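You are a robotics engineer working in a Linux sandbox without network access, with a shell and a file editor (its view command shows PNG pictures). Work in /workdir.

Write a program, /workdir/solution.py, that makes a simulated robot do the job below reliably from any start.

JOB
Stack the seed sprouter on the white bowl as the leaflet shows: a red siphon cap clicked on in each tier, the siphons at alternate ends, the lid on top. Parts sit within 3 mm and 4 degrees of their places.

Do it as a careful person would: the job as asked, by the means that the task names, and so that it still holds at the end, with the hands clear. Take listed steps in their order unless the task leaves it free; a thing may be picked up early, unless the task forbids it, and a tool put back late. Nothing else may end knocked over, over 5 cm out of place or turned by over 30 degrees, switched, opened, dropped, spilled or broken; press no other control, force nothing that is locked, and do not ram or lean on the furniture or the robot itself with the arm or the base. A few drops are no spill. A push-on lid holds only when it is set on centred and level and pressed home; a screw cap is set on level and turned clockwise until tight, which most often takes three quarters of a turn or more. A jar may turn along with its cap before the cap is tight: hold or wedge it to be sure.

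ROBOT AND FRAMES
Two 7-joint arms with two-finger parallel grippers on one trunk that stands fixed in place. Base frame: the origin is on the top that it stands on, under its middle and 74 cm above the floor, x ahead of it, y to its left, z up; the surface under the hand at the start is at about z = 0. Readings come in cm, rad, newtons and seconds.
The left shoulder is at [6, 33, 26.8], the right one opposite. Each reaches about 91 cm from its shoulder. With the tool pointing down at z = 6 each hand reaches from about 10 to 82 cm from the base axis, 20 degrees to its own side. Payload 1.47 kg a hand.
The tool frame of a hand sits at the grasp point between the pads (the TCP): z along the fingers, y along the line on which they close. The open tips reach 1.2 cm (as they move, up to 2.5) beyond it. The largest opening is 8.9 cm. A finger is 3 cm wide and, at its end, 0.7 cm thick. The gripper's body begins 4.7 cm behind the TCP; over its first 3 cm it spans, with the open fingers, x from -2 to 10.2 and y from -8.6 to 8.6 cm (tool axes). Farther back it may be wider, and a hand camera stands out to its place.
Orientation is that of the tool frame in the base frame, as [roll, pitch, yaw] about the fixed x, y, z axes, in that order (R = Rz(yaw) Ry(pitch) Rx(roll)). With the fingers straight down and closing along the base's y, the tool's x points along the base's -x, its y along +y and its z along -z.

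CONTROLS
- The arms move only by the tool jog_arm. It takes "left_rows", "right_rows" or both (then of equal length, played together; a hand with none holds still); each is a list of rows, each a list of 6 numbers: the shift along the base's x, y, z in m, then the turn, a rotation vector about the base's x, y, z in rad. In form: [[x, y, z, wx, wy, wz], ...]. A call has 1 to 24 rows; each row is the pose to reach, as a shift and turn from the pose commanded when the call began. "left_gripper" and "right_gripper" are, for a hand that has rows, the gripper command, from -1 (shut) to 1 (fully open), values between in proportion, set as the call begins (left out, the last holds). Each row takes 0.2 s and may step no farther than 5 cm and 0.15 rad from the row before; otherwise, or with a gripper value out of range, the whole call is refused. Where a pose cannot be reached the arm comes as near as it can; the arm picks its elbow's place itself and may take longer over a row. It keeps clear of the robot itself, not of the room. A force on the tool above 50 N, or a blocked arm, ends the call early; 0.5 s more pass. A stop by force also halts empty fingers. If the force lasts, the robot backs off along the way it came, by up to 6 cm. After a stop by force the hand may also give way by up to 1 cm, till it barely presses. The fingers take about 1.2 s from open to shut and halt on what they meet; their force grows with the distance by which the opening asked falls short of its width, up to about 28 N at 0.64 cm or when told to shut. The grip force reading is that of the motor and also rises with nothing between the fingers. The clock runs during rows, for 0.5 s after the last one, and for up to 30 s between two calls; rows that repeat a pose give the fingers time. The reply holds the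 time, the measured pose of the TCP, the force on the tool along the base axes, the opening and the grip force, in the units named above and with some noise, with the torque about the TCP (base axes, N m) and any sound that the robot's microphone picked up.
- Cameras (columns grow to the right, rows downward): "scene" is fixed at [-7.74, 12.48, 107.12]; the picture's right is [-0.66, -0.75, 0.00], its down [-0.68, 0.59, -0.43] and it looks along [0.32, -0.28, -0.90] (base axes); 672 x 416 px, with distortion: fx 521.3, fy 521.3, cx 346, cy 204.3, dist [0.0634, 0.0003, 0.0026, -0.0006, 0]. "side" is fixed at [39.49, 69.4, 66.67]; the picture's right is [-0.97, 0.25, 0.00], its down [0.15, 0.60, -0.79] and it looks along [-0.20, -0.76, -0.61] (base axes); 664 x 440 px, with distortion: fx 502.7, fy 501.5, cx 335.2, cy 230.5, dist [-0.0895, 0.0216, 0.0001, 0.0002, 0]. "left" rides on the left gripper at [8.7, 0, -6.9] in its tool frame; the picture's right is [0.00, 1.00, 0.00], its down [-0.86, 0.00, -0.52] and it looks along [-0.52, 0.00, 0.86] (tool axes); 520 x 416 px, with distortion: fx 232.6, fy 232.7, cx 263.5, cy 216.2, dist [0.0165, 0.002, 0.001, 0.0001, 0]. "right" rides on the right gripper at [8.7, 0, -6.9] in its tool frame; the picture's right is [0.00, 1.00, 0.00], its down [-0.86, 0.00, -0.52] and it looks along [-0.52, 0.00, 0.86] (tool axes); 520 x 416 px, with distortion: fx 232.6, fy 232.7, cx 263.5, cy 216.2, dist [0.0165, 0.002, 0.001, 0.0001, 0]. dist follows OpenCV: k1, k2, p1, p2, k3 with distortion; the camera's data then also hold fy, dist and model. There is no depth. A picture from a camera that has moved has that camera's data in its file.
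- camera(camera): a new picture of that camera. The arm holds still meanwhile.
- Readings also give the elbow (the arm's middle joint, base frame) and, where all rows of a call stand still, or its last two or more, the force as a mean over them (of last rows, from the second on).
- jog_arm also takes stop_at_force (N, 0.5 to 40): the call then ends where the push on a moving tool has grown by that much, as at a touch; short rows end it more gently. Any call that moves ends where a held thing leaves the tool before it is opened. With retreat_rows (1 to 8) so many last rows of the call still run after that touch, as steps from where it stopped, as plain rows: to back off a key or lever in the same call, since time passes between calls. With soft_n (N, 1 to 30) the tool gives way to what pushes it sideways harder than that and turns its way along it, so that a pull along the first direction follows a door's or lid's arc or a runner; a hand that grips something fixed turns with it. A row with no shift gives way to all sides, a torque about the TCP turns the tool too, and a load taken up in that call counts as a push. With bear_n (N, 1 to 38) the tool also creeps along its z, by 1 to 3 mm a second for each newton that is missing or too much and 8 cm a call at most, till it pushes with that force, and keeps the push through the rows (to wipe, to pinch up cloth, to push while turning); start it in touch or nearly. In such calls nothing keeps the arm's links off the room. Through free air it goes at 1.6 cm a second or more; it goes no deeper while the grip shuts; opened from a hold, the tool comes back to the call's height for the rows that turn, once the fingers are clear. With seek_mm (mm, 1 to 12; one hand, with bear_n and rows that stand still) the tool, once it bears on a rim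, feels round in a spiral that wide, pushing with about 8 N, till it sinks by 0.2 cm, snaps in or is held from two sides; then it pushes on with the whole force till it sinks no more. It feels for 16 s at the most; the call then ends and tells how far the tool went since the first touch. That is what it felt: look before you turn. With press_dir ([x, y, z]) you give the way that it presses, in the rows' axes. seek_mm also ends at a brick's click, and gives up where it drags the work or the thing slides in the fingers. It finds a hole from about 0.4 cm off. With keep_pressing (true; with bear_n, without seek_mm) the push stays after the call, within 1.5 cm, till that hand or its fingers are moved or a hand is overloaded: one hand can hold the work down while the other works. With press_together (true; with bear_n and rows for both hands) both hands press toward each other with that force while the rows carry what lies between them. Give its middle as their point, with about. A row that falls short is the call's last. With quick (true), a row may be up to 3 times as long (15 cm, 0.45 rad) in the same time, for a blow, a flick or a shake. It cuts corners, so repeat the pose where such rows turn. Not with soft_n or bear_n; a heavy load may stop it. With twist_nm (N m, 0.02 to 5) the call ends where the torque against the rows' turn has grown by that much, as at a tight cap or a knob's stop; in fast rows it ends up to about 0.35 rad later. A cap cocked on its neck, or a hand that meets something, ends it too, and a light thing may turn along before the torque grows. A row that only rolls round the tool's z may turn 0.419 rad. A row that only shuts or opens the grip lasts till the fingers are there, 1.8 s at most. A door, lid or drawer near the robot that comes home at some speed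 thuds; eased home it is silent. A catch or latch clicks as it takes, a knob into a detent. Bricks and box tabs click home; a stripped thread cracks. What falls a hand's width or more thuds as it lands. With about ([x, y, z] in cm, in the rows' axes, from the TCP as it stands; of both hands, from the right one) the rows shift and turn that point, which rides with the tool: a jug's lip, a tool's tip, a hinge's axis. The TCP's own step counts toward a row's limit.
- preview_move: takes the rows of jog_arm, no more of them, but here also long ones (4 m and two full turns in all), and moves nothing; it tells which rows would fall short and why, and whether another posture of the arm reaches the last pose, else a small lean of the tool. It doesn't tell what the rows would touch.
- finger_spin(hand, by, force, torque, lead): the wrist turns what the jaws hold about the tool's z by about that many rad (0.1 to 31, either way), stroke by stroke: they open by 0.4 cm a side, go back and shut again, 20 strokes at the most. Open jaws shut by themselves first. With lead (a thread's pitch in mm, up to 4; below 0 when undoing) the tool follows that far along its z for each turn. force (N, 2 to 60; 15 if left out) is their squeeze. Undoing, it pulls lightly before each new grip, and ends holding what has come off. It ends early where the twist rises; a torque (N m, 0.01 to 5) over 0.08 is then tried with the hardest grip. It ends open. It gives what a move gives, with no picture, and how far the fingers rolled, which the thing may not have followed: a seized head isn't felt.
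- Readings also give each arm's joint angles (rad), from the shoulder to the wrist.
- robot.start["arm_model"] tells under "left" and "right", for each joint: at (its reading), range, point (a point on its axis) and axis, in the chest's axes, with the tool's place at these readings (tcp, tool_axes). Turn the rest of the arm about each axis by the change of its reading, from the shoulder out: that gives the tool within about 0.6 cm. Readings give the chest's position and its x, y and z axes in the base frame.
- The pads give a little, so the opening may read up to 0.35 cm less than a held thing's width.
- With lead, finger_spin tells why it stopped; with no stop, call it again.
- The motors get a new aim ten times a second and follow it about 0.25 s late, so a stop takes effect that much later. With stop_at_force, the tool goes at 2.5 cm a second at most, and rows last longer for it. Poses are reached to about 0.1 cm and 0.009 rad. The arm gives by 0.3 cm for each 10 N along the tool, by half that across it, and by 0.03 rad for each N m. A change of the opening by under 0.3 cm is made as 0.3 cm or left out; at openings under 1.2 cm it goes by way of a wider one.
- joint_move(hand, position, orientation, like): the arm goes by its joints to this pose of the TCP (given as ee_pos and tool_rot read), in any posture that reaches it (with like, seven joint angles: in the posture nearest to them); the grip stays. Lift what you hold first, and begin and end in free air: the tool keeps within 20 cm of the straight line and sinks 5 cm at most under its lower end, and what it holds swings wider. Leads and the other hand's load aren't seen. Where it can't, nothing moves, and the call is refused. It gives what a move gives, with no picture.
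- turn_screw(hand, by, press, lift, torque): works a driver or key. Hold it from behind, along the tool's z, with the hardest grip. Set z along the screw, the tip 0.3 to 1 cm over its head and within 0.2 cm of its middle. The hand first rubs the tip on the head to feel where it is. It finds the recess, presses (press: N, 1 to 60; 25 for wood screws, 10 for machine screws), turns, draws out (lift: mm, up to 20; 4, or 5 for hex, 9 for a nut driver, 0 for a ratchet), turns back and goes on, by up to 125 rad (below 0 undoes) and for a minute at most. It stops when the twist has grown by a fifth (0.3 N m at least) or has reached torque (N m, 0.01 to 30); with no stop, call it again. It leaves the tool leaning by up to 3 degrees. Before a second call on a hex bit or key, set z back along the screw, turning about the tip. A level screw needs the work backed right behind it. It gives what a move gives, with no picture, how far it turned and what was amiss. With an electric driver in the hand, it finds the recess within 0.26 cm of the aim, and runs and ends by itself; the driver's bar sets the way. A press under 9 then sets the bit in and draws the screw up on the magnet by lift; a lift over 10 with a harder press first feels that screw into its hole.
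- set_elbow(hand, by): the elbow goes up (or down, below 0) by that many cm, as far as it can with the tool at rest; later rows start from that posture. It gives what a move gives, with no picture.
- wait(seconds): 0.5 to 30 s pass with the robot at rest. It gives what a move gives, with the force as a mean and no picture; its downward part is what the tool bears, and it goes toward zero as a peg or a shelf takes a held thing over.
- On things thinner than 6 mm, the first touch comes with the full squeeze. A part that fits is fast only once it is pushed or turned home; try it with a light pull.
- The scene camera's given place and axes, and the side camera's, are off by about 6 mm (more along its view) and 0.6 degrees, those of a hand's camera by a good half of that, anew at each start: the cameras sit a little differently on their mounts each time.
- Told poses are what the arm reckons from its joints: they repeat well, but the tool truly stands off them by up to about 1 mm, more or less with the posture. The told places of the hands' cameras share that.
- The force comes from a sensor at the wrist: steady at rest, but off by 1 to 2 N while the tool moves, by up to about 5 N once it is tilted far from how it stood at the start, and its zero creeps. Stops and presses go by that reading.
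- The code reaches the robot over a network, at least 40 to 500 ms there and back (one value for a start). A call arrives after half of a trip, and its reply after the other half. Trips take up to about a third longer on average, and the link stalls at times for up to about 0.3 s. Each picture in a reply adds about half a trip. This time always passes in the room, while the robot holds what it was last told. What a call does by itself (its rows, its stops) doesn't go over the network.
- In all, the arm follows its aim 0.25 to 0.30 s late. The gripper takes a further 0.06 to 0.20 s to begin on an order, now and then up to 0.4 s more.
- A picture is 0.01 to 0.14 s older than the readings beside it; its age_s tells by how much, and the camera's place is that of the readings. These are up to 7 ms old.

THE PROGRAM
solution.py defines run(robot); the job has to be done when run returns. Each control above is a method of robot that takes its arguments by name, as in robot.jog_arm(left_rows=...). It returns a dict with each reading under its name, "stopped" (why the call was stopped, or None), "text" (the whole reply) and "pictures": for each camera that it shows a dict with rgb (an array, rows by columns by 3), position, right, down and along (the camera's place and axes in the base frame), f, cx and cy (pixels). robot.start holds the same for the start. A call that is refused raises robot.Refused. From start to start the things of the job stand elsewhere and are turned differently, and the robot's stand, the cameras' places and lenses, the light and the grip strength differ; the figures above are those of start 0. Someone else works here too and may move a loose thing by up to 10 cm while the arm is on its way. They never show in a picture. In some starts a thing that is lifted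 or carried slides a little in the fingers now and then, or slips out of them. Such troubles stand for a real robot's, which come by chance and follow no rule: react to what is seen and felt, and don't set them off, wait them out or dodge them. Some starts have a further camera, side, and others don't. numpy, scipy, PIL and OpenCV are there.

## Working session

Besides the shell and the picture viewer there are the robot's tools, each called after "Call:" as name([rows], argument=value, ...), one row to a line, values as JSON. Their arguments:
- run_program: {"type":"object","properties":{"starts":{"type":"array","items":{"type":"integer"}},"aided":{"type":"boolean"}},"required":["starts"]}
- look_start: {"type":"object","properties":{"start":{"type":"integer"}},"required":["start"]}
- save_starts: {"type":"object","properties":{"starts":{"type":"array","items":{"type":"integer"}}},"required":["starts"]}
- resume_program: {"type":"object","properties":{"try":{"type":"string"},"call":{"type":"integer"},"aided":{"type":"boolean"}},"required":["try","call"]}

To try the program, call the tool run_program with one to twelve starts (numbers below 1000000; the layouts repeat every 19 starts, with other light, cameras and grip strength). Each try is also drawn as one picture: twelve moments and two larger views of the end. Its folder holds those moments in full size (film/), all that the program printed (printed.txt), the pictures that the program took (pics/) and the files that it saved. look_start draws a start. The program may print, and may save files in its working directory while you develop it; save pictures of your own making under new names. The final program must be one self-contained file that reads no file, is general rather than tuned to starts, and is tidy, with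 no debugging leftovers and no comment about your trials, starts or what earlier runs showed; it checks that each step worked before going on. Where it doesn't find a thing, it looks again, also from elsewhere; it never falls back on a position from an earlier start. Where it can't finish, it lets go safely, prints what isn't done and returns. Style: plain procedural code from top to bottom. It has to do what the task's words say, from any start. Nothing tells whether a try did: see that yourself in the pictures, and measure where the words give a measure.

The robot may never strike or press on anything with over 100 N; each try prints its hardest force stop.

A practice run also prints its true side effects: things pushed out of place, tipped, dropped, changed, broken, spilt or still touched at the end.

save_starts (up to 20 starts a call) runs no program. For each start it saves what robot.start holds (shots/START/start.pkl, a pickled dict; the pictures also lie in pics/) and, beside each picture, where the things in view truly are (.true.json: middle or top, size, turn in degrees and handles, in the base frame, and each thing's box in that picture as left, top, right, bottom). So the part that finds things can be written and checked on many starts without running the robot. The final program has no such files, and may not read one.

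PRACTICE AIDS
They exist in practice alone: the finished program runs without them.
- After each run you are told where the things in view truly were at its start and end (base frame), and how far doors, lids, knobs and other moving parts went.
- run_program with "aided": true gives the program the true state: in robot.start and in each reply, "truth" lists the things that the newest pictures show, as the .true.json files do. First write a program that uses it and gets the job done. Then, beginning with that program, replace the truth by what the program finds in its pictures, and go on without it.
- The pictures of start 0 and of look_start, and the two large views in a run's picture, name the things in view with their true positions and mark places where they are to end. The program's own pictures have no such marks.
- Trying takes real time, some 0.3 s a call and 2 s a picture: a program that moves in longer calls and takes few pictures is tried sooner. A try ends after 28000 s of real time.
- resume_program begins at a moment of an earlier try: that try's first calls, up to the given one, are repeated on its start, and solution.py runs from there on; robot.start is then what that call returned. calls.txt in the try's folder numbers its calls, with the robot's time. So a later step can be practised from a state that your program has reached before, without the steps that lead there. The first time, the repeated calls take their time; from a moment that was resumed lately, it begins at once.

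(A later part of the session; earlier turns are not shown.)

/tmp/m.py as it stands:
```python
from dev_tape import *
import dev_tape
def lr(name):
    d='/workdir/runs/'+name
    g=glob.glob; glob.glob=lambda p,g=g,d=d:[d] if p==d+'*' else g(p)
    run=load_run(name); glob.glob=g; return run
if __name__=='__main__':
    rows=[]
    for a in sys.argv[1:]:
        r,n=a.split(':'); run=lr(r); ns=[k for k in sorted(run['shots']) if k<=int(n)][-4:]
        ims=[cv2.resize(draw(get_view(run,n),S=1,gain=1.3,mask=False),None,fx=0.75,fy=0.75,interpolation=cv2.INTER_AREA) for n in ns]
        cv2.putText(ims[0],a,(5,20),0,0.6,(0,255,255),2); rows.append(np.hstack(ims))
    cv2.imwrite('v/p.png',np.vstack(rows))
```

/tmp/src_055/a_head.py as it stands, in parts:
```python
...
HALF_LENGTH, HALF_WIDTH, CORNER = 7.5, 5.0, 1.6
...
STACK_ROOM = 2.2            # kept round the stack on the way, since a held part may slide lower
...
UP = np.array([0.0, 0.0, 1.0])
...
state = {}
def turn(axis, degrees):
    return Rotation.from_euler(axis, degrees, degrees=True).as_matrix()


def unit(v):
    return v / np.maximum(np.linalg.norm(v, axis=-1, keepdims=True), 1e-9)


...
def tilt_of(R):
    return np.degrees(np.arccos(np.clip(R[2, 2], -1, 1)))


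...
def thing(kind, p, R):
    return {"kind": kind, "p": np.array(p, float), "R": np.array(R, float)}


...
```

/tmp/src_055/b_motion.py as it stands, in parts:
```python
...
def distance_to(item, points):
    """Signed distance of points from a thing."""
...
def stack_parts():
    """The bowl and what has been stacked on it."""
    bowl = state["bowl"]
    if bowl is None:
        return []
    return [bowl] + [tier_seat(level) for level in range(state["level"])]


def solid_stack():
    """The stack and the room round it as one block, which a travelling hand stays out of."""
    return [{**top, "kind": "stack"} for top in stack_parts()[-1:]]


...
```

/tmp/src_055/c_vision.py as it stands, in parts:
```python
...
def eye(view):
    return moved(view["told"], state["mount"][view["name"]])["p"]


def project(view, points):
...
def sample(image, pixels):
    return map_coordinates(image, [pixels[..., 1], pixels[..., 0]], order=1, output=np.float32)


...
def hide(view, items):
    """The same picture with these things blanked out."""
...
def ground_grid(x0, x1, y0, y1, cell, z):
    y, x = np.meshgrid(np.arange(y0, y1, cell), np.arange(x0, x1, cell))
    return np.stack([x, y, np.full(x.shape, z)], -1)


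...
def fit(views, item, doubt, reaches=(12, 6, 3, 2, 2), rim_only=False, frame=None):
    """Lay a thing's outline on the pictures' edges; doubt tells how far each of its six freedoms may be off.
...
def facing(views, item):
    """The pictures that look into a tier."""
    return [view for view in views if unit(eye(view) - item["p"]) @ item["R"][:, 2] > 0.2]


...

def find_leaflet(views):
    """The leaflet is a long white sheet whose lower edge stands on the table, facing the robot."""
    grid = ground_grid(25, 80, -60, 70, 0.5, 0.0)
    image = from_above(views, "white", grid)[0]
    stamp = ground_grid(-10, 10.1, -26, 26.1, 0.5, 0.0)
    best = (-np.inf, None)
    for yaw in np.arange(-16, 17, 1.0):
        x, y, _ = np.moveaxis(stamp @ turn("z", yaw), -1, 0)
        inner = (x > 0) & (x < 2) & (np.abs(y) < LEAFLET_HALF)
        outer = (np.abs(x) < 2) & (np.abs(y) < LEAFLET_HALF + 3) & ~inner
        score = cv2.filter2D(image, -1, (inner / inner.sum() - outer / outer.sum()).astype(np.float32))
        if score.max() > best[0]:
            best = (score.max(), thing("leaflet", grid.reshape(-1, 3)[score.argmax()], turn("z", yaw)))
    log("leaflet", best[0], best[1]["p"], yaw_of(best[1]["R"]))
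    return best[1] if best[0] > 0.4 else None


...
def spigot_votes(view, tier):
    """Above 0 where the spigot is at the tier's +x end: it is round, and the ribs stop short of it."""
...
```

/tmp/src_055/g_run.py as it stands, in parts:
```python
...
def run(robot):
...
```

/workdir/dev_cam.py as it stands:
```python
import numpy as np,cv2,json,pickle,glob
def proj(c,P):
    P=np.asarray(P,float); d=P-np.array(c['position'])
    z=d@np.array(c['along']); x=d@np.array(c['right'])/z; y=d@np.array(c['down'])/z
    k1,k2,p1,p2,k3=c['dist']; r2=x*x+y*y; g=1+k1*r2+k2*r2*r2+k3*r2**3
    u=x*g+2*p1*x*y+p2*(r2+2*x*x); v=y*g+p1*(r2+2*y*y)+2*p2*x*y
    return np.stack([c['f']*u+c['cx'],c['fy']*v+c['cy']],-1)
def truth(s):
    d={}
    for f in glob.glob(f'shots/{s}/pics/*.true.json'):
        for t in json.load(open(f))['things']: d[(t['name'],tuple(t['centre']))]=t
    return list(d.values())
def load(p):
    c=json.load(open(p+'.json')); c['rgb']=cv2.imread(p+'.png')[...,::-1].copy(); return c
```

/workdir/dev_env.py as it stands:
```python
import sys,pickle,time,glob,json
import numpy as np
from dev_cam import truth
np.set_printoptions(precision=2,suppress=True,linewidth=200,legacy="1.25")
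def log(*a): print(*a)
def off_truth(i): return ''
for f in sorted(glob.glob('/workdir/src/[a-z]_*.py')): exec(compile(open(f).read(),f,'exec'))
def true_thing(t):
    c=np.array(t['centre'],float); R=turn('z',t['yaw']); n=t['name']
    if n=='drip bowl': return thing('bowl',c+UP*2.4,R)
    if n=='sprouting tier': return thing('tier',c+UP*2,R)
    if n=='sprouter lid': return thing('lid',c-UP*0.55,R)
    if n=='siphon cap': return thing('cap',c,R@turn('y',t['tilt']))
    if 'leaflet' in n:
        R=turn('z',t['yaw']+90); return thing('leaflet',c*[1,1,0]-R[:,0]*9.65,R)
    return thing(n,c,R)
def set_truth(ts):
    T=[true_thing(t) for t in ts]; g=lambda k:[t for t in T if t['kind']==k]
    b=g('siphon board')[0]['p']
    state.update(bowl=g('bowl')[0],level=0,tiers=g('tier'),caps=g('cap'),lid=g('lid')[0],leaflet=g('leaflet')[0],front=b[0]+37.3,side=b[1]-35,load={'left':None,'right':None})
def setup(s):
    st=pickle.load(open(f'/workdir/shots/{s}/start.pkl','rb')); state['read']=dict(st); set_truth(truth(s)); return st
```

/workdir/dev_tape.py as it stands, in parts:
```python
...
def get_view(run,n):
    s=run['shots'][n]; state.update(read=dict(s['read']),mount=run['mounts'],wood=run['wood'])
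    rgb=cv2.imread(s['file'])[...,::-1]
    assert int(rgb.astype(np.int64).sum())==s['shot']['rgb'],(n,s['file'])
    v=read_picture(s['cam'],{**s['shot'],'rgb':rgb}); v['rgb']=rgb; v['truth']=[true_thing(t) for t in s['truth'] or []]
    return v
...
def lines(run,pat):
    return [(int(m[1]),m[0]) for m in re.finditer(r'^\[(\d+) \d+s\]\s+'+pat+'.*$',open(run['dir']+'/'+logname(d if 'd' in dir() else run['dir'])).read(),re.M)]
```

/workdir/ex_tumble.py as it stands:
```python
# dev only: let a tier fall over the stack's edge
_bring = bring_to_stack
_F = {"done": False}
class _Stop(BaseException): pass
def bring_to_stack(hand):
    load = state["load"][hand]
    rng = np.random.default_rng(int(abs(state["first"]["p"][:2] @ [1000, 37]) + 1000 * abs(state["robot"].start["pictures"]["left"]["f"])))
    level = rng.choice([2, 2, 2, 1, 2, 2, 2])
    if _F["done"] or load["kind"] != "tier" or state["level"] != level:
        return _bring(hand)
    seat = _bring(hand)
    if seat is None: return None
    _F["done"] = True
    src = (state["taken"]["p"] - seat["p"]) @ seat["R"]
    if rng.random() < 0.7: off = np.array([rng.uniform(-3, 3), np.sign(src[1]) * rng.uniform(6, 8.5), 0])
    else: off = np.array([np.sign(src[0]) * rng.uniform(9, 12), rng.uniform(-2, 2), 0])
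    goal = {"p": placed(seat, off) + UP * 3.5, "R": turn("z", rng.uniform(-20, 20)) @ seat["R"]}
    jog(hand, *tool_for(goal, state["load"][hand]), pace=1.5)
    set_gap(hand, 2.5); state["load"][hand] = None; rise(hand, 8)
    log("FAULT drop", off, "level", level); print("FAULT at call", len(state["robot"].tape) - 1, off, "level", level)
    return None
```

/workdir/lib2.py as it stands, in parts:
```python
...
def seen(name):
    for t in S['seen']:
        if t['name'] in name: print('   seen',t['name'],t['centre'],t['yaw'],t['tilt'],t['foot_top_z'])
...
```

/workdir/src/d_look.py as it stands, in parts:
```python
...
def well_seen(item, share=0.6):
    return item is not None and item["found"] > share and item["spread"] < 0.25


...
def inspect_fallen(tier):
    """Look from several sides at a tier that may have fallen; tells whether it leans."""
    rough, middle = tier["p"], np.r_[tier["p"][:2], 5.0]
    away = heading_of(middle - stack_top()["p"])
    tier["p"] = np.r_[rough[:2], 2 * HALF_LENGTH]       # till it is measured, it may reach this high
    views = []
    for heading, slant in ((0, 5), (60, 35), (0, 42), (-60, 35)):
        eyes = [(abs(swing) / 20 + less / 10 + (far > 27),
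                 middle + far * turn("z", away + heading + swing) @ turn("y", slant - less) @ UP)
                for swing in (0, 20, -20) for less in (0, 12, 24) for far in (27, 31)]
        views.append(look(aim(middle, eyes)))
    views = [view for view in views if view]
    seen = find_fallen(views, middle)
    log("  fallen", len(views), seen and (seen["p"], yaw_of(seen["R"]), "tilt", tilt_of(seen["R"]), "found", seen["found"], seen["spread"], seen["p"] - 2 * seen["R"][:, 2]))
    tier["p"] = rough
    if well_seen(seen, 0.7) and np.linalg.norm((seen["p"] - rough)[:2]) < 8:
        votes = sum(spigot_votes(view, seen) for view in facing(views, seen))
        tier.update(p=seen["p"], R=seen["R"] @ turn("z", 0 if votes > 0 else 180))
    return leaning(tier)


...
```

View /workdir/v/p.png

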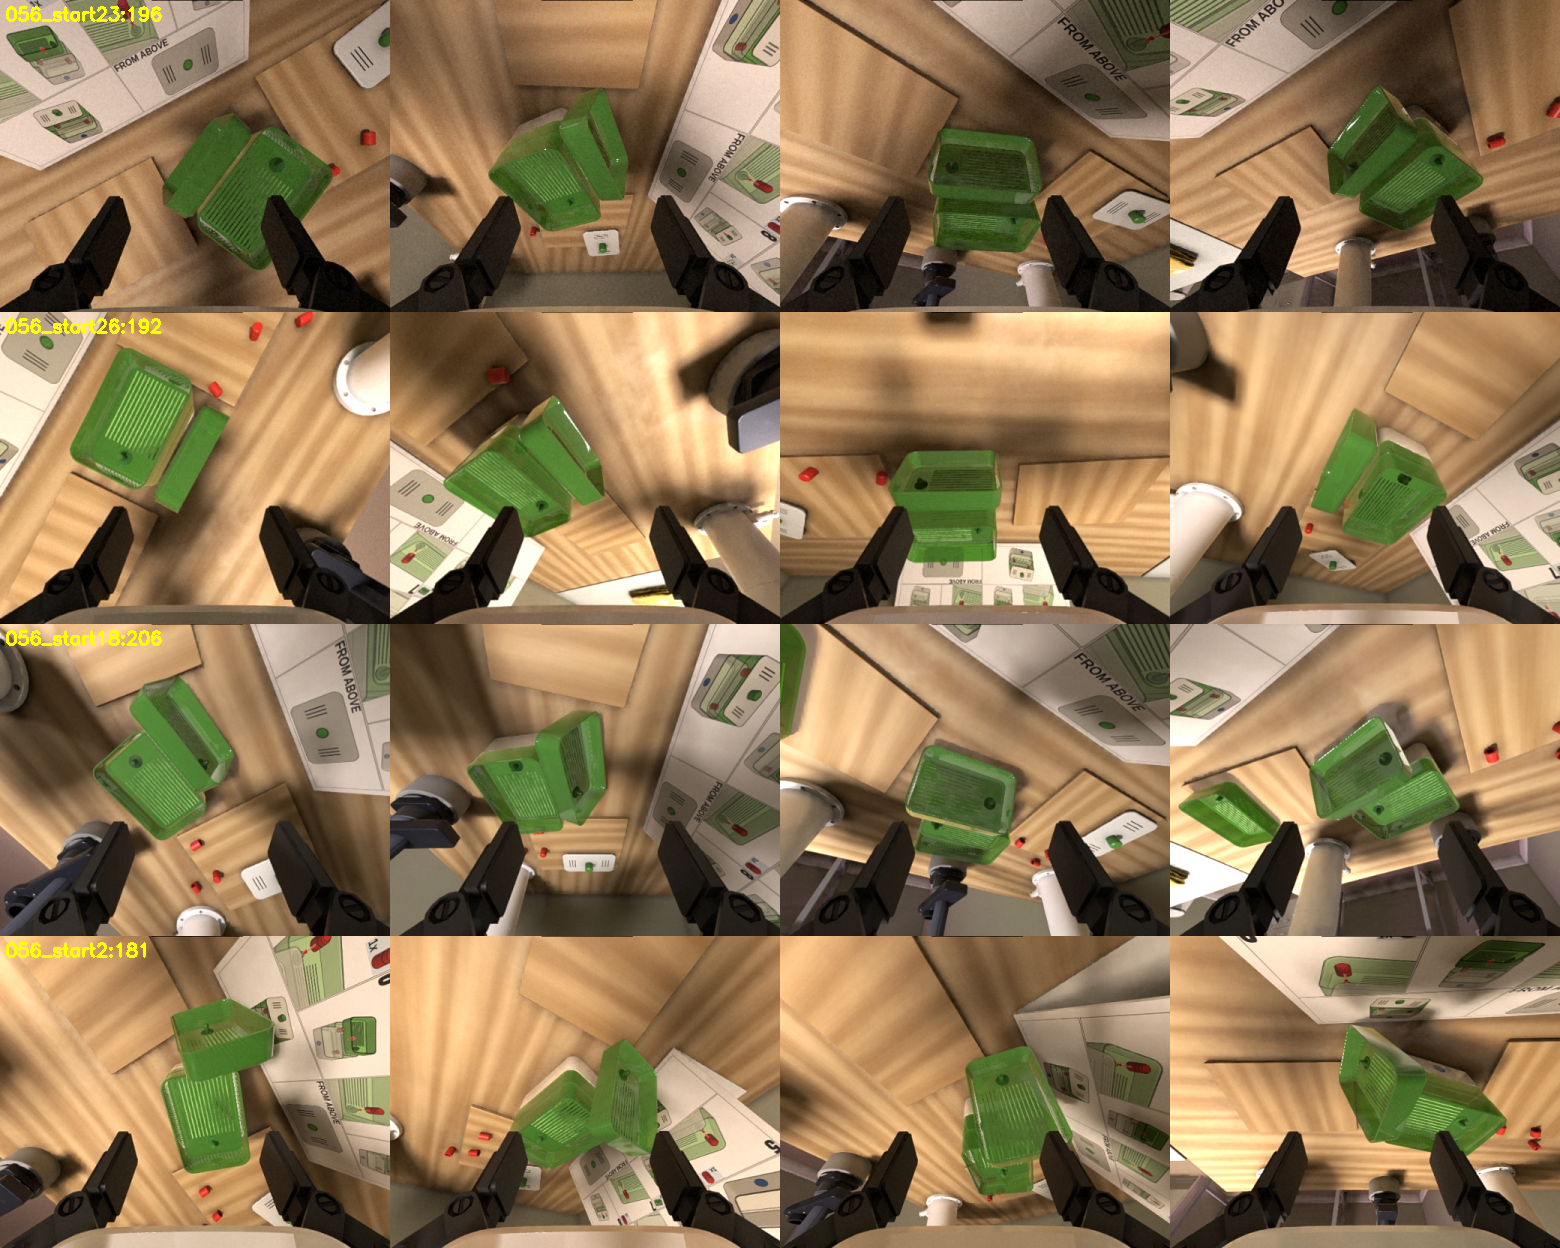

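```bash
cd /workdir && cat > /tmp/mk.py <<'E'
import sys; sys.path.insert(0,'/tmp')
from m import *
import dev_env; dev_env.log=lambda *a:None
cases=[]
num=r'-?\d+\.?\d*(?:e-?\d+)?'
for d in sorted(glob.glob('runs/05[4-9]_start*')):
    name=os.path.basename(d)
    try: run=lr(name)
    except Exception as e: print(name,e); continue
    if name.startswith('054'):
        if not os.path.exists(d+'/state.pkl'): continue
        st=pickle.load(open(d+'/state.pkl','rb')); ns=sorted({n for n,_ in lines(run,'VIEW')})
        item=[t for t in st['tiers'] if t['p'][2]==12][0]
        T=[t for n in ns for t in run['shots'][n]['truth'] if t['name']=='sprouting tier' and np.linalg.norm((t['centre']-st['bowl']['p'])[:2])>3]
        tr=min(T,key=lambda t:np.linalg.norm((t['centre']-item['p'])[:2]))
        ev=[(ns,st['bowl'],st['level'],item['p'],np.array(tr['centre']))]
    else:
        ev=[]
        for n,l in lines(run,r'fallen \d'):
            v=[float(x) for x in re.findall(num,l.split('fallen')[1])]
            ns=[k for k in sorted(run['shots']) if k<=n][-int(v[0]):]
            level=int([x for k,x in lines(run,'STEP') if k<=n][-1].split()[-1])
            s=[float(x) for x in re.findall(num,[x for k,x in lines(run,r'stack \[') if k<=n][-1].split('stack')[1])[:4]]
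            bowl=thing('bowl',[s[0],s[1],4.8],turn('z',s[3]))
            sv=[x for k,x in lines(run,'survey') if k<=n][-1]
            P=np.array([[float(x) for x in re.findall(num,m)] for m in re.findall(r"'tier', array\(\[(.*?)\]",sv)])
            c=np.array(v[-3:]); P=P[np.linalg.norm(P[:,:2]-s[:2],axis=1)>6]; rough=P[np.linalg.norm(P[:,:2]-c[:2],axis=1).argmin()]
            if name=='056_start23': c=np.array([40.3,9.1,5.2])
            if name=='056_start26': c=np.array([26.3,-4.5,5.0])
            if v[5]>8 or name in('056_start23','056_start26') or np.linalg.norm(c[:2]-s[:2])<14: ev.append((ns,bowl,level,rough,c))
    for ns,bowl,level,rough,c in ev[:4]:
        views=[get_view(run,n) for n in ns]
        for v in views:
            for k in ('rgb','truth','near','blue'): v.pop(k)
            v['share']={'green':v['share']['green'].astype(np.float32)}; v['amount']={'green':v['amount']['green'].astype(np.float32)}; v['bright']=v['bright'].astype(np.float32)
        cases.append(dict(name=name,views=views,mount=run['mounts'],bowl=bowl,level=level,rough=rough,c=c))
pickle.dump(cases,open('/tmp/cases.pkl','wb')); print(len(cases))
E
PYTHONPATH=.:$PYTHONPATH python /tmp/mk.py
cat > /tmp/lean.py <<'E'
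def find_fallen(views, middle):
    corner, cell = middle * [1, 1, 0] - [16, 16, 0], 0.5
    grid = corner + cell * np.moveaxis(np.indices((65, 65, 40)), 0, -1)
    views = [hide(view, stack_parts()[1:]) for view in views]
    gains = np.stack([sample((2 * view["share"]["green"] - 1) * view["free"], project(view, grid)) for view in views], -1)
    gains[distance_to(solid_stack()[0], grid) < -STACK_ROOM - 0.6] = -3
    lattice = np.moveaxis(np.indices((9, 6, 3)), 0, -1).reshape(-1, 3) / [4, 2.5, 1] - 1
    skin = lattice[np.abs(lattice).max(1) == 1]
    box = skin * [HALF_LENGTH - 0.7, HALF_WIDTH - 0.5, 1.7]
    places = (ground_grid(-6, 6.1, -6, 6.1, 1.0, 0.0) + middle * [1, 1, 0]).reshape(-1, 3)
    sights = np.array([unit(eye(view) - middle) for view in views])
    fits = []
    for lean in [turn("x", tilt) for tilt in range(0, 91, 15)] + [turn("y", tilt) for tilt in range(15, 91, 15)]:
        guesses = []
        for yaw in range(0, 360, 10):
            R = turn("z", yaw) @ lean
            middles = places + UP * (0.6 - (box @ R[2]).min())
            cells = ((middles[:, None] + box @ R.T - corner) / cell).round().astype(int)
            shown = np.maximum(np.trunc(skin)[:, None] * (sights @ R), 0).sum(2)
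            scores = (gains[tuple(cells.T)] * shown[:, None]).sum((0, 2))
            guesses.append({**thing("tier", middles[scores.argmax()] + 2 * R[:, 2], R), "score": scores.max()})
        for guess in sorted(guesses, key=lambda guess: -guess["score"]):
            if len(facing(views, guess)) > 1:
                fits.append(fit(facing(views, guess), guess, (2, 2, 1, 0.2, 0.2, 0.2), (16, 10, 6, 3, 2, 2)))
                break
    return fits
E
cat > /tmp/t.py <<'E'
from dev_env import *
import dev_env; dev_env.log=lambda *a:None
exec(open('/tmp/lean.py').read())
for c in pickle.load(open('/tmp/cases.pkl','rb')):
    state.update(mount=c['mount'],bowl=c['bowl'],level=c['level'])
    t0=time.time(); fits=find_fallen(c['views'],np.r_[c['rough'][:2],5.0])
    fits.sort(key=lambda f:-f['score'])
    ok=[np.linalg.norm(f['p']-2*f['R'][:,2]-c['c'])<0.45 for f in fits]
    g=max([f for f,o in zip(fits,ok) if o],key=lambda f:f['found'],default=None); b=max([f for f,o in zip(fits,ok) if not o],key=lambda f:f['found'],default=None)
    sh=lambda f:'-' if f is None else 'found %.2f n %3d spr %.2f tilt %3.0f off %.1f'%(f['found'],sum(e[3] for e in f['edges']),f['spread'],tilt_of(f['R']),np.linalg.norm(f['p']-2*f['R'][:,2]-c['c']))
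    print('%-12s'%c['name'],''.join('+' if o else '.' for o in ok),'|',sh(g),'|',sh(b),'%.1fs'%(time.time()-t0))
E
PYTHONPATH=.:$PYTHONPATH python /tmp/t.py
```

```text
35
054_start1   +++++++...... | found 1.00 n 488 spr 0.03 tilt   1 off 0.1 | found 0.65 n 262 spr 0.11 tilt  60 off 0.9 3.5s
054_start10  ++++.++++.... | found 0.99 n 560 spr 0.02 tilt   0 off 0.1 | found 0.56 n 533 spr 0.07 tilt  23 off 1.4 3.1s
054_start11  ++++++.++.... | found 0.96 n 667 spr 0.02 tilt   0 off 0.1 | found 0.48 n 252 spr 0.14 tilt  47 off 0.5 3.5s
054_start2   ++......+...+ | found 0.99 n 334 spr 0.03 tilt  55 off 0.1 | found 0.32 n 214 spr 0.11 tilt  47 off 1.3 3.4s
054_start3   ++++++++..+.. | found 0.98 n 244 spr 0.04 tilt  59 off 0.0 | found 0.61 n 374 spr 0.06 tilt  58 off 3.6 3.1s
054_start4   +++++++..++.. | found 0.96 n 645 spr 0.02 tilt  20 off 0.1 | found 0.25 n 309 spr 0.11 tilt  84 off 0.7 3.1s
054_start5   ++++++++..... | found 0.98 n 488 spr 0.02 tilt   0 off 0.1 | found 0.60 n 258 spr 0.11 tilt  58 off 0.8 3.3s
054_start6   +++.+..+...+. | found 1.00 n 495 spr 0.02 tilt  36 off 0.1 | found 0.38 n 367 spr 0.12 tilt  29 off 2.1 3.3s
054_start7   ++++++++..... | found 0.99 n 592 spr 0.02 tilt   0 off 0.1 | found 0.59 n 286 spr 0.11 tilt  60 off 0.9 3.5s
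054_start8   +++++++++.+.. | found 0.95 n 672 spr 0.02 tilt  31 off 0.1 | found 0.25 n 549 spr 0.06 tilt  31 off 3.8 2.9s
054_start9   ++++++...+... | found 0.98 n 685 spr 0.02 tilt   5 off 0.3 | found 0.73 n 314 spr 0.10 tilt  80 off 2.3 2.8s
055_start14  +++++++..+... | found 0.98 n 435 spr 0.03 tilt   5 off 0.0 | found 0.64 n 258 spr 0.14 tilt  25 off 2.6 2.9s
055_start15  +++++++++.... | found 1.00 n 487 spr 0.02 tilt   0 off 0.0 | found 0.45 n 244 spr 0.10 tilt  96 off 4.5 2.8s
055_start16  +++++++.++... | found 1.00 n 517 spr 0.03 tilt   0 off 0.0 | found 0.59 n 243 spr 0.10 tilt  29 off 3.8 3.1s
055_start17  ++++++++.+..+ | found 1.00 n 468 spr 0.02 tilt  24 off 0.0 | found 0.47 n 334 spr 0.10 tilt  67 off 1.1 2.8s
055_start3   ++++..++.+++. | found 1.00 n 210 spr 0.04 tilt  64 off 0.0 | found 0.56 n 372 spr 0.07 tilt  64 off 3.5 2.6s
055_start6   +++.+..+..+.. | found 1.00 n 469 spr 0.02 tilt  37 off 0.0 | found 0.30 n 350 spr 0.10 tilt  26 off 2.2 3.0s
055_start8   +++++++++.+.. | found 0.96 n 671 spr 0.02 tilt  31 off 0.0 | found 0.27 n 312 spr 0.08 tilt  98 off 4.5 2.8s
056_start18  ............. | - | found 0.99 n 241 spr 0.04 tilt  60 off 3.6 3.2s
056_start19  ++++++...+... | found 0.97 n 576 spr 0.02 tilt   0 off 0.0 | found 0.59 n 662 spr 0.03 tilt  20 off 1.1 3.2s
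056_start2   ++..+...+.... | found 0.92 n 191 spr 0.07 tilt  69 off 0.1 | found 0.34 n 548 spr 0.08 tilt  29 off 6.1 3.5s
056_start2   ++++......... | found 0.96 n 394 spr 0.03 tilt  68 off 0.1 | found 0.39 n 185 spr 0.10 tilt  53 off 1.3 3.1s
056_start20  +++++++++.... | found 0.99 n 587 spr 0.02 tilt   4 off 0.0 | found 0.32 n 256 spr 0.12 tilt  66 off 3.7 2.8s
056_start21  +++...+.+++++ | found 0.97 n 234 spr 0.04 tilt  73 off 0.1 | found 0.53 n 289 spr 0.10 tilt  85 off 3.2 3.1s
056_start22  ++++++++++... | found 1.00 n 468 spr 0.03 tilt  42 off 0.0 | found 0.42 n 230 spr 0.09 tilt  97 off 7.1 2.9s
056_start23  ++.+..+.+.+++ | found 0.97 n 209 spr 0.05 tilt  74 off 0.2 | found 0.58 n 368 spr 0.08 tilt  74 off 3.6 2.8s
056_start23  ++.+..+.+.+++ | found 0.97 n 208 spr 0.05 tilt  74 off 0.2 | found 0.59 n 368 spr 0.08 tilt  74 off 3.6 2.8s
056_start23  ++..+.++.+.++ | found 1.00 n 205 spr 0.05 tilt  74 off 0.2 | found 0.55 n 190 spr 0.11 tilt  77 off 3.3 2.9s
056_start23  ++.+..+.+++++ | found 0.96 n 403 spr 0.04 tilt  74 off 0.2 | found 0.57 n 374 spr 0.08 tilt  74 off 3.5 2.7s
056_start24  +++++++..++.. | found 0.97 n 550 spr 0.02 tilt  17 off 0.0 | found 0.60 n 302 spr 0.05 tilt  35 off 1.2 2.7s
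056_start25  +++++++.+++.. | found 0.92 n 485 spr 0.02 tilt  13 off 0.0 | found 0.63 n 249 spr 0.06 tilt  25 off 0.5 2.8s
056_start26  ++...+++.+... | found 0.86 n 211 spr 0.08 tilt  90 off 0.1 | found 0.59 n 181 spr 0.13 tilt  92 off 3.0 3.5s
056_start26  ++....++.+.+. | found 0.86 n 210 spr 0.07 tilt  90 off 0.1 | found 0.58 n 180 spr 0.13 tilt  92 off 3.1 3.3s
056_start26  ++....++.+... | found 0.86 n 207 spr 0.08 tilt  90 off 0.0 | found 0.57 n 181 spr 0.13 tilt  92 off 3.0 3.2s
056_start26  ++....+.+.+.+ | found 0.95 n 201 spr 0.07 tilt  89 off 0.0 | found 0.53 n 237 spr 0.22 tilt  67 off 6.4 3.1s
```

```bash
cd /workdir && python - <<'E'
s=open('src/c_vision.py').read()
a=s.index('def find_fallen'); b=s.index('def find_leaflet')
s=s[:a]+'''def find_fallen(views, middle):
    """A tier that may lean on the stack or lie on its side, or None.

    The fit begins with the boxes, standing on the table, that cover the most green and the least else in the pictures.
    """
    views = [hide(view, stack_parts()[1:]) for view in views]
    corner, cell = middle * [1, 1, 0] - [16, 16, 0], 0.5
    grid = corner + cell * np.moveaxis(np.indices((65, 65, 40)), 0, -1)
    gains = np.stack([sample((2 * v["share"]["green"] - 1) * v["free"], project(v, grid)) for v in views], -1)
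    gains[distance_to(solid_stack()[0], grid) < -STACK_ROOM - 0.6] = -3
    lattice = np.moveaxis(np.indices((9, 6, 3)), 0, -1).reshape(-1, 3) / [4, 2.5, 1] - 1
    skin = lattice[np.abs(lattice).max(1) == 1]
    box = skin * [HALF_LENGTH - 0.7, HALF_WIDTH - 0.5, 1.7]
    places = (ground_grid(-6, 6.1, -6, 6.1, 1.0, 0.0) + middle * [1, 1, 0]).reshape(-1, 3)
    sights = np.array([unit(eye(view) - middle) for view in views])
    guesses = []
    for lean in [turn("x", tilt) for tilt in range(0, 91, 15)] + [turn("y", tilt) for tilt in range(15, 91, 15)]:
        for yaw in range(0, 360, 10):
            R = turn("z", yaw) @ lean
            middles = places + UP * (0.6 - (box @ R[2]).min())
            cells = ((middles[:, None] + box @ R.T - corner) / cell).round().astype(int)
            shown = np.maximum(np.trunc(skin)[:, None] * (sights @ R), 0).sum(2)
            scores = (gains[tuple(cells.T)] * shown[:, None]).sum((0, 2))
            guess = thing("tier", middles[scores.argmax()] + 2 * R[:, 2], R)
            if len(facing(views, guess)) > 1:
                guesses.append((scores.max(), guess))
    fits = [fit(facing(views, guess), guess, (2, 2, 1, 0.2, 0.2, 0.2), (16, 10, 6, 3, 2, 2))
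            for _, guess in sorted(guesses, key=lambda pair: -pair[0])[:8]]
    return max(fits, key=lambda seen: seen["found"], default=None)


'''+s[b:]
open('src/c_vision.py','w').write(s)
s=open('src/d_look.py').read()
s=s.replace('''    seen = find_fallen(views, middle)
''','''    seen = find_fallen(views, middle) if len(views) > 1 else None
''').replace('if well_seen(seen, 0.7) and np.linalg.norm((seen["p"] - rough)','if well_seen(seen, 0.75) and np.linalg.norm((seen["p"] - rough)')
open('src/d_look.py','w').write(s)
E
cat > /tmp/t3.py <<'E'
from dev_env import *
import dev_env; dev_env.log=lambda *a:None
out=[]
for c in pickle.load(open('/tmp/cases.pkl','rb')):
    state.update(mount=c['mount'],bowl=c['bowl'],level=c['level'])
    f=find_fallen(c['views'],np.r_[c['rough'][:2],5.0])
    out.append('%s %.2f/%.1f/%+.0f'%(c['name'].replace('_start',':'),f['found'],np.linalg.norm(f['p']-2*f['R'][:,2]-c['c']),sum(spigot_votes(v,f) for v in facing(c['views'],f))))
print(', '.join(out))
E
PYTHONPATH=.:$PYTHONPATH python /tmp/t3.py; python build.py dev ex_tumble.py ex_nocaps.py
```

```text
054:1 1.00/0.1/+16, 054:10 0.99/0.1/+17, 054:11 0.96/0.1/+14, 054:2 0.99/0.0/+2, 054:3 0.98/0.0/+13, 054:4 0.96/0.1/-16, 054:5 0.98/0.1/-15, 054:6 1.00/0.1/+16, 054:7 0.99/0.1/-18, 054:8 0.95/0.1/+13, 054:9 0.98/0.3/-18, 055:14 0.98/0.0/-14, 055:15 1.00/0.0/+14, 055:16 1.00/0.0/+15, 055:17 1.00/0.0/+18, 055:3 1.00/0.0/+8, 055:6 1.00/0.0/+12, 055:8 0.96/0.0/+13, 056:18 0.99/3.6/-7, 056:19 0.98/0.0/+17, 056:2 0.92/0.0/+5, 056:2 0.96/0.0/+1, 056:20 0.99/0.0/+15, 056:21 0.97/0.1/-6, 056:22 1.00/0.0/-15, 056:23 0.97/0.2/+6, 056:23 0.98/0.2/+5, 056:23 1.00/0.2/+5, 056:23 0.99/0.2/+6, 056:24 0.97/0.0/-14, 056:25 0.91/0.0/+20, 056:26 0.88/0.1/+4, 056:26 0.88/0.2/+4, 056:26 0.87/0.2/+4, 056:26 0.95/0.0/+4
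dev 2267 lines
```

Call:
run_program(starts=[23,26,18,27,28,29,30,31,32,33])

```text
start 23: the program ran to its end; ended at 541 s after 414 calls; force stops 0; side effects: none; picture: runs/057_start23/film.png
truly, at the start (base frame, cm): drip bowl middle [33.4, 5.2, 2.4], turned 113.0 degrees; sprouting tier middle [37.0, 22.6, 2.9], turned -2.0 degrees; sprouting tier middle [41.7, 40.7, 2.9], turned 73.0 degrees; sprouting tier middle [39.9, -12.8, 2.9], turned 0.0 degrees; sprouter lid middle [42.6, -28.3, 2.4], turned -82.0 degrees; siphon cap middle [27.6, -9.3, 1.8], turned -87.0 degrees; siphon cap middle [29.5, -17.8, 1.8], turned -26.0 degrees; siphon cap middle [23.1, -21.6, 1.1], turned -171.0 degrees; sprouter leaflet middle [62.5, 13.1, 13.3], turned -92.0 degrees; tray board middle [37.3, 29.2, 0.5], turned -92.0 degrees; siphon board middle [36.9, -19.4, 0.5], turned -90.0 degrees
truly, at the end (base frame, cm): drip bowl middle [33.4, 5.2, 2.4], turned 113.0 degrees; sprouting tier middle [33.4, 5.2, 9.6], turned -67.0 degrees; sprouting tier middle [33.5, 5.1, 13.0], turned 113.0 degrees; sprouting tier middle [33.3, 5.1, 6.2], turned 113.0 degrees; sprouter lid middle [33.5, 5.1, 15.9], turned -67.0 degrees; siphon cap middle [27.8, -9.3, 1.7], turned -2.0 degrees; siphon cap middle [29.5, -17.7, 1.7], turned 61.0 degrees; siphon cap middle [23.1, -21.6, 1.1], turned -171.0 degrees; tray board middle [37.3, 29.2, 0.5], turned -92.0 degrees; siphon board middle [36.9, -19.4, 0.5], turned -90.0 degrees; sprouter leaflet middle [62.5, 13.1, 13.3], turned -92.0 degrees
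FAULT at call 160 [-1.83 -7.78  0.  ] level 2
The sprouter is stacked.
cpu 17.1

start 26: the program ran to its end; ended at 428 s after 322 calls; force stops 0; side effects: none; picture: runs/057_start26/film.png
truly, at the start (base frame, cm): drip bowl middle [34.5, -4.8, 2.4], turned -89.0 degrees; sprouting tier middle [38.2, 12.5, 2.9], turned 25.0 degrees; sprouting tier middle [32.4, 31.3, 2.9], turned 33.0 degrees; sprouting tier middle [39.9, -22.3, 2.9], turned 2.0 degrees; sprouter lid middle [40.7, -44.1, 2.1], turned -36.0 degrees; siphon cap middle [29.0, -17.4, 1.7], turned 67.0 degrees; siphon cap middle [27.9, -29.3, 2.0], turned -88.0 degrees; siphon cap middle [21.7, -36.1, 0.9], turned 56.0 degrees; siphon board middle [37.1, -29.0, 0.5], turned -88.0 degrees; sprouter leaflet middle [62.7, 0.7, 13.3], turned -90.0 degrees; tray board middle [34.9, 20.0, 0.5], turned -86.0 degrees
truly, at the end (base frame, cm): drip bowl middle [34.5, -4.8, 2.4], turned -88.0 degrees; sprouting tier middle [34.5, -4.7, 9.6], turned 92.0 degrees; sprouting tier middle [34.5, -4.7, 13.0], turned -89.0 degrees; sprouting tier middle [34.6, -4.7, 6.2], turned -88.0 degrees; sprouter lid middle [34.4, -4.7, 15.9], turned 91.0 degrees; siphon cap middle [29.0, -17.4, 1.7], turned 67.0 degrees; siphon cap middle [27.9, -29.3, 2.0], turned -88.0 degrees; siphon cap middle [21.7, -36.1, 0.9], turned 56.0 degrees; siphon board middle [37.1, -29.0, 0.5], turned -88.0 degrees; tray board middle [34.9, 20.0, 0.5], turned -86.0 degrees
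FAULT at call 199 [ 0.28 -6.4   0.  ] level 2
The sprouter is stacked.
cpu 13.8

start 18: the program ran to its end; ended at 446 s after 300 calls; force stops 0; side effects: none; picture: runs/057_start18/film.png
truly, at the start (base frame, cm): drip bowl middle [24.8, 7.6, 2.4], turned 94.0 degrees; sprouting tier middle [27.0, 24.6, 2.9], turned -11.0 degrees; sprouting tier middle [29.5, 37.5, 2.9], turned -11.0 degrees; sprouting tier middle [29.9, -12.8, 2.9], turned 0.0 degrees; sprouter lid middle [29.9, -26.0, 2.4], turned 0.0 degrees; siphon cap middle [17.9, -10.3, 1.8], turned -173.0 degrees; siphon cap middle [17.7, -19.4, 2.0], turned -90.0 degrees; siphon cap middle [11.4, -21.1, 0.9], turned -89.0 degrees; sprouter leaflet middle [52.6, 9.9, 13.3], turned -90.0 degrees; siphon board middle [26.9, -19.4, 0.5], turned -90.0 degrees; tray board middle [28.3, 31.0, 0.5], turned -101.0 degrees
truly, at the end (base frame, cm): drip bowl middle [24.8, 7.6, 2.4], turned 94.0 degrees; sprouting tier middle [25.0, 7.6, 9.6], turned -87.0 degrees; sprouting tier middle [25.0, 7.6, 13.0], turned 93.0 degrees; sprouting tier middle [24.9, 7.6, 6.2], turned 94.0 degrees; sprouter lid middle [25.0, 7.5, 15.9], turned 93.0 degrees; siphon cap middle [17.9, -10.1, 1.7], turned 97.0 degrees; siphon cap middle [17.7, -19.4, 2.0], turned -90.0 degrees; siphon cap middle [11.4, -21.1, 0.9], turned -89.0 degrees; tray board middle [28.3, 31.0, 0.5], turned -101.0 degrees; siphon board middle [26.9, -19.4, 0.5], turned -90.0 degrees; sprouter leaflet middle [52.6, 9.9, 13.3], turned -90.0 degrees
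FAULT at call 146 [-2.51  7.8   0.  ] level 1
The sprouter is stacked.
cpu 10.8

start 27: the program ran to its end; ended at 1627 s after 934 calls; force stops 0; side effects: none; picture: runs/057_start27/film.png
truly, at the start (base frame, cm): drip bowl middle [26.4, 11.2, 2.4], turned -37.0 degrees; sprouting tier middle [26.9, 28.0, 2.9], turned 0.0 degrees; sprouting tier middle [30.4, 46.3, 2.9], turned -162.0 degrees; sprouting tier middle [30.0, -7.1, 2.9], turned 0.0 degrees; sprouter lid middle [29.6, -23.4, 2.4], turned -55.0 degrees; siphon cap middle [19.3, -1.8, 1.8], turned 57.0 degrees; siphon cap middle [17.8, -13.7, 2.0], turned -90.0 degrees; siphon cap middle [10.7, -23.7, 0.9], turned 44.0 degrees; tray board middle [26.9, 34.6, 0.5], turned -90.0 degrees; sprouter leaflet middle [51.0, 11.7, 13.3], turned -92.0 degrees; siphon board middle [27.0, -13.7, 0.5], turned -90.0 degrees
truly, at the end (base frame, cm): drip bowl middle [26.4, 11.2, 2.4], turned -37.0 degrees; sprouting tier middle [26.6, 11.1, 9.6], turned 144.0 degrees; sprouting tier middle [14.8, 14.4, 7.4], turned -35.0 degrees; sprouting tier middle [26.5, 11.1, 6.2], turned -36.0 degrees; sprouter lid middle [29.6, -23.4, 2.4], turned -55.0 degrees; siphon cap middle [19.4, -1.9, 1.7], turned -32.0 degrees; siphon cap middle [17.8, -13.7, 2.0], turned -90.0 degrees; siphon cap middle [10.7, -23.7, 0.9], turned 44.0 degrees; tray board middle [26.9, 34.6, 0.5], turned -90.0 degrees; sprouter leaflet middle [51.0, 11.7, 13.3], turned -92.0 degrees; siphon board middle [27.0, -13.7, 0.5], turned -90.0 degrees
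FAULT at call 211 [-9.73  0.76  0.  ] level 2
Not done: tier 3, the cap of tier 3, the lid.
cpu 50.2

start 28: the program ran to its end; ended at 444 s after 294 calls; force stops 0; side effects: none; picture: runs/057_start28/film.png
truly, at the start (base frame, cm): drip bowl middle [33.0, -4.8, 2.4], turned -54.0 degrees; sprouting tier middle [36.6, 12.5, 2.9], turned -2.0 degrees; sprouting tier middle [45.4, 27.3, 2.9], turned 72.0 degrees; sprouting tier middle [39.9, -22.8, 2.9], turned 0.0 degrees; sprouter lid middle [37.8, -40.4, 2.4], turned -156.0 degrees; siphon cap middle [29.7, -20.1, 1.8], turned -38.0 degrees; siphon cap middle [30.0, -28.4, 1.8], turned 63.0 degrees; siphon cap middle [19.0, -36.2, 0.9], turned -165.0 degrees; sprouter leaflet middle [61.3, -8.2, 13.3], turned -88.0 degrees; siphon board middle [36.9, -29.4, 0.5], turned -90.0 degrees; tray board middle [36.8, 19.1, 0.5], turned -92.0 degrees
truly, at the end (base frame, cm): drip bowl middle [33.0, -4.8, 2.4], turned -54.0 degrees; sprouting tier middle [33.0, -4.8, 9.6], turned 125.0 degrees; sprouting tier middle [33.1, -4.8, 13.0], turned -55.0 degrees; sprouting tier middle [33.0, -4.8, 6.2], turned -55.0 degrees; sprouter lid middle [33.1, -4.8, 15.9], turned -56.0 degrees; siphon cap middle [29.8, -19.9, 1.7], turned 51.0 degrees; siphon cap middle [30.1, -28.5, 1.7], turned -25.0 degrees; siphon cap middle [19.0, -36.2, 0.9], turned -165.0 degrees; siphon board middle [36.9, -29.4, 0.5], turned -90.0 degrees; tray board middle [36.8, 19.1, 0.5], turned -92.0 degrees
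FAULT at call 151 [2.01 6.6  0.  ] level 2
The sprouter is stacked.
cpu 13.6

start 29: the program ran to its end; ended at 851 s after 644 calls; force stops 0; side effects: none; picture: runs/057_start29/film.png
truly, at the start (base frame, cm): drip bowl middle [23.8, 5.0, 2.4], turned 103.0 degrees; sprouting tier middle [28.6, 21.7, 2.9], turned 4.0 degrees; sprouting tier middle [27.6, 34.8, 2.9], turned 4.0 degrees; sprouting tier middle [30.0, -12.6, 2.9], turned -2.0 degrees; sprouter lid middle [32.1, -32.4, 2.3], turned 163.0 degrees; siphon cap middle [17.7, -12.8, 2.0], turned -92.0 degrees; siphon cap middle [18.1, -20.7, 1.8], turned -111.0 degrees; siphon cap middle [10.4, -23.3, 0.9], turned -70.0 degrees; sprouter leaflet middle [51.4, 7.0, 13.3], turned -87.0 degrees; siphon board middle [26.7, -19.1, 0.5], turned -92.0 degrees; tray board middle [28.1, 28.3, 0.5], turned -86.0 degrees
truly, at the end (base frame, cm): 
FAULT at call 212 [-2.57 -7.41  0.  ] level 2
Not done: tier 3, the cap of tier 3, the lid.
cpu 42.5

start 30: the program ran to its end; ended at 1413 s after 1132 calls; force stops 0; side effects: none; picture: runs/057_start30/film.png
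truly, at the start (base frame, cm): drip bowl middle [25.6, 9.7, 2.4], turned -99.0 degrees; sprouting tier middle [27.2, 27.0, 2.9], turned -5.0 degrees; sprouting tier middle [27.7, 44.7, 2.9], turned -77.0 degrees; sprouting tier middle [31.1, -7.7, 2.9], turned -1.0 degrees; sprouter lid middle [32.0, -24.8, 2.4], turned 12.0 degrees; siphon cap middle [21.0, -6.4, 1.8], turned 60.0 degrees; siphon cap middle [18.8, -14.1, 2.0], turned -91.0 degrees; siphon cap middle [10.9, -21.4, 0.9], turned -134.0 degrees; sprouter leaflet middle [49.7, 21.4, 13.3], turned -90.0 degrees; siphon board middle [28.0, -14.3, 0.5], turned -91.0 degrees; tray board middle [27.8, 33.5, 0.5], turned -95.0 degrees
truly, at the end (base frame, cm): drip bowl middle [25.6, 9.7, 2.4], turned -99.0 degrees; sprouting tier middle [25.8, 9.7, 9.6], turned 81.0 degrees; sprouting tier middle [17.6, 12.9, 5.1], turned -99.0 degrees; sprouting tier middle [25.7, 9.7, 6.2], turned -99.0 degrees; sprouter lid middle [32.0, -24.8, 2.4], turned 12.0 degrees; siphon cap middle [21.2, -6.5, 1.7], turned -28.0 degrees; siphon cap middle [18.8, -14.1, 2.0], turned -91.0 degrees; siphon cap middle [10.9, -21.4, 0.9], turned -134.0 degrees; sprouter leaflet middle [49.7, 21.4, 13.3], turned -90.0 degrees; tray board middle [27.8, 33.7, 0.5], turned -96.0 degrees; siphon board middle [28.0, -14.3, 0.5], turned -91.0 degrees
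FAULT at call 230 [-1.42 -8.05  0.  ] level 2
LEANT 601 the right forearm leant on something, up to 8 N
LEANT 985 the right forearm leant on something, up to 19 N
Not done: tier 3, the cap of tier 3, the lid.
cpu 57.4

start 31: the program ran to its end; ended at 607 s after 368 calls; force stops 0; side effects: none; picture: runs/057_start31/film.png
truly, at the start (base frame, cm): drip bowl middle [32.6, 0.1, 2.4], turned 150.0 degrees; sprouting tier middle [35.0, 16.1, 2.9], turned -3.0 degrees; sprouting tier middle [39.1, 31.6, 2.9], turned -92.0 degrees; sprouting tier middle [35.2, -16.0, 2.9], turned 173.0 degrees; sprouter lid middle [34.9, -31.0, 2.4], turned 0.0 degrees; siphon cap middle [22.7, -18.4, 2.0], turned -90.0 degrees; siphon cap middle [22.7, -24.4, 2.0], turned -90.0 degrees; siphon cap middle [19.0, -27.5, 1.2], turned -170.0 degrees; sprouter leaflet middle [56.4, 0.1, 13.3], turned -90.0 degrees; siphon board middle [31.9, -24.4, 0.5], turned -90.0 degrees; tray board middle [35.4, 22.7, 0.5], turned -93.0 degrees
truly, at the end (base frame, cm): drip bowl middle [32.6, 0.1, 2.4], turned 150.0 degrees; sprouting tier middle [32.5, 0.1, 9.6], turned -30.0 degrees; sprouting tier middle [32.6, 0.1, 13.0], turned 150.0 degrees; sprouting tier middle [32.5, 0.0, 6.2], turned 150.0 degrees; sprouter lid middle [32.7, 0.1, 15.9], turned -30.0 degrees; siphon cap middle [22.7, -18.4, 2.0], turned -90.0 degrees; siphon cap middle [22.7, -24.4, 2.0], turned -90.0 degrees; siphon cap middle [19.0, -27.5, 1.2], turned -170.0 degrees; siphon board middle [31.9, -24.4, 0.5], turned -90.0 degrees; tray board middle [35.4, 22.7, 0.5], turned -94.0 degrees
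FAULT at call 190 [-0.59 -7.45  0.  ] level 2
The sprouter is stacked.
cpu 13.9

start 32: the program ran to its end; ended at 529 s after 343 calls; force stops 0; side effects: none; picture: runs/057_start32/film.png
truly, at the start (base frame, cm): drip bowl middle [35.5, 3.7, 2.4], turned 23.0 degrees; sprouting tier middle [39.7, 21.6, 2.9], turned 11.0 degrees; sprouting tier middle [36.2, 37.7, 2.9], turned 126.0 degrees; sprouting tier middle [41.8, -13.5, 2.9], turned -170.0 degrees; sprouter lid middle [42.1, -28.8, 2.4], turned -86.0 degrees; siphon cap middle [27.7, -13.4, 2.0], turned -90.0 degrees; siphon cap middle [30.7, -21.8, 1.8], turned -136.0 degrees; siphon cap middle [20.9, -25.8, 0.9], turned 70.0 degrees; siphon board middle [36.9, -19.4, 0.5], turned -90.0 degrees; tray board middle [38.5, 28.1, 0.5], turned -79.0 degrees; sprouter leaflet middle [62.4, 0.6, 13.3], turned -87.0 degrees
truly, at the end (base frame, cm): drip bowl middle [28.9, 3.2, 2.4], turned 24.0 degrees; sprouting tier middle [28.9, 3.2, 13.0], turned 24.0 degrees; sprouting tier middle [28.9, 3.2, 9.6], turned -156.0 degrees; sprouting tier middle [28.9, 3.1, 6.2], turned 24.0 degrees; sprouter lid middle [28.9, 3.3, 15.9], turned 24.0 degrees; siphon cap middle [27.7, -13.4, 2.0], turned -90.0 degrees; siphon cap middle [30.9, -21.9, 1.7], turned -48.0 degrees; siphon cap middle [20.9, -25.8, 0.9], turned 70.0 degrees; tray board middle [38.5, 28.1, 0.5], turned -79.0 degrees; siphon board middle [36.9, -19.4, 0.5], turned -90.0 degrees
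FAULT at call 147 [ 2.34 -7.32  0.  ] level 1
The sprouter is stacked.
cpu 11.8

start 33: the program ran to its end; ended at 457 s after 325 calls; force stops 0; side effects: none; picture: runs/057_start33/film.png
truly, at the start (base frame, cm): drip bowl middle [27.2, -4.8, 2.4], turned 41.0 degrees; sprouting tier middle [33.1, 12.8, 2.9], turned -3.0 degrees; sprouting tier middle [31.8, 30.9, 2.9], turned 8.0 degrees; sprouting tier middle [36.6, -23.0, 2.9], turned 94.0 degrees; sprouter lid middle [39.6, -42.7, 2.3], turned 134.0 degrees; siphon cap middle [25.2, -24.3, 1.8], turned -7.0 degrees; siphon cap middle [22.7, -29.4, 2.0], turned -90.0 degrees; siphon cap middle [24.2, -37.5, 1.8], turned 52.0 degrees; sprouter leaflet middle [56.0, -4.6, 13.3], turned -90.0 degrees; tray board middle [33.5, 19.4, 0.5], turned -93.0 degrees; siphon board middle [31.9, -29.4, 0.5], turned -90.0 degrees
truly, at the end (base frame, cm): drip bowl middle [27.1, -4.8, 2.4], turned 40.0 degrees; sprouting tier middle [27.1, -4.9, 9.6], turned -140.0 degrees; sprouting tier middle [27.2, -4.8, 13.0], turned 40.0 degrees; sprouting tier middle [27.1, -4.9, 6.2], turned 41.0 degrees; sprouter lid middle [27.2, -4.7, 15.9], turned -140.0 degrees; siphon cap middle [25.3, -24.1, 1.7], turned 57.0 degrees; siphon cap middle [22.7, -29.4, 2.0], turned -90.0 degrees; siphon cap middle [24.4, -37.4, 1.7], turned 18.0 degrees; siphon board middle [31.9, -29.4, 0.5], turned -90.0 degrees; tray board middle [33.5, 19.4, 0.5], turned -93.0 degrees; sprouter leaflet middle [56.0, -4.6, 13.3], turned -90.0 degrees
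FAULT at call 210 [10.04 -1.82  0.  ] level 2
The sprouter is stacked.
cpu 16.2
```

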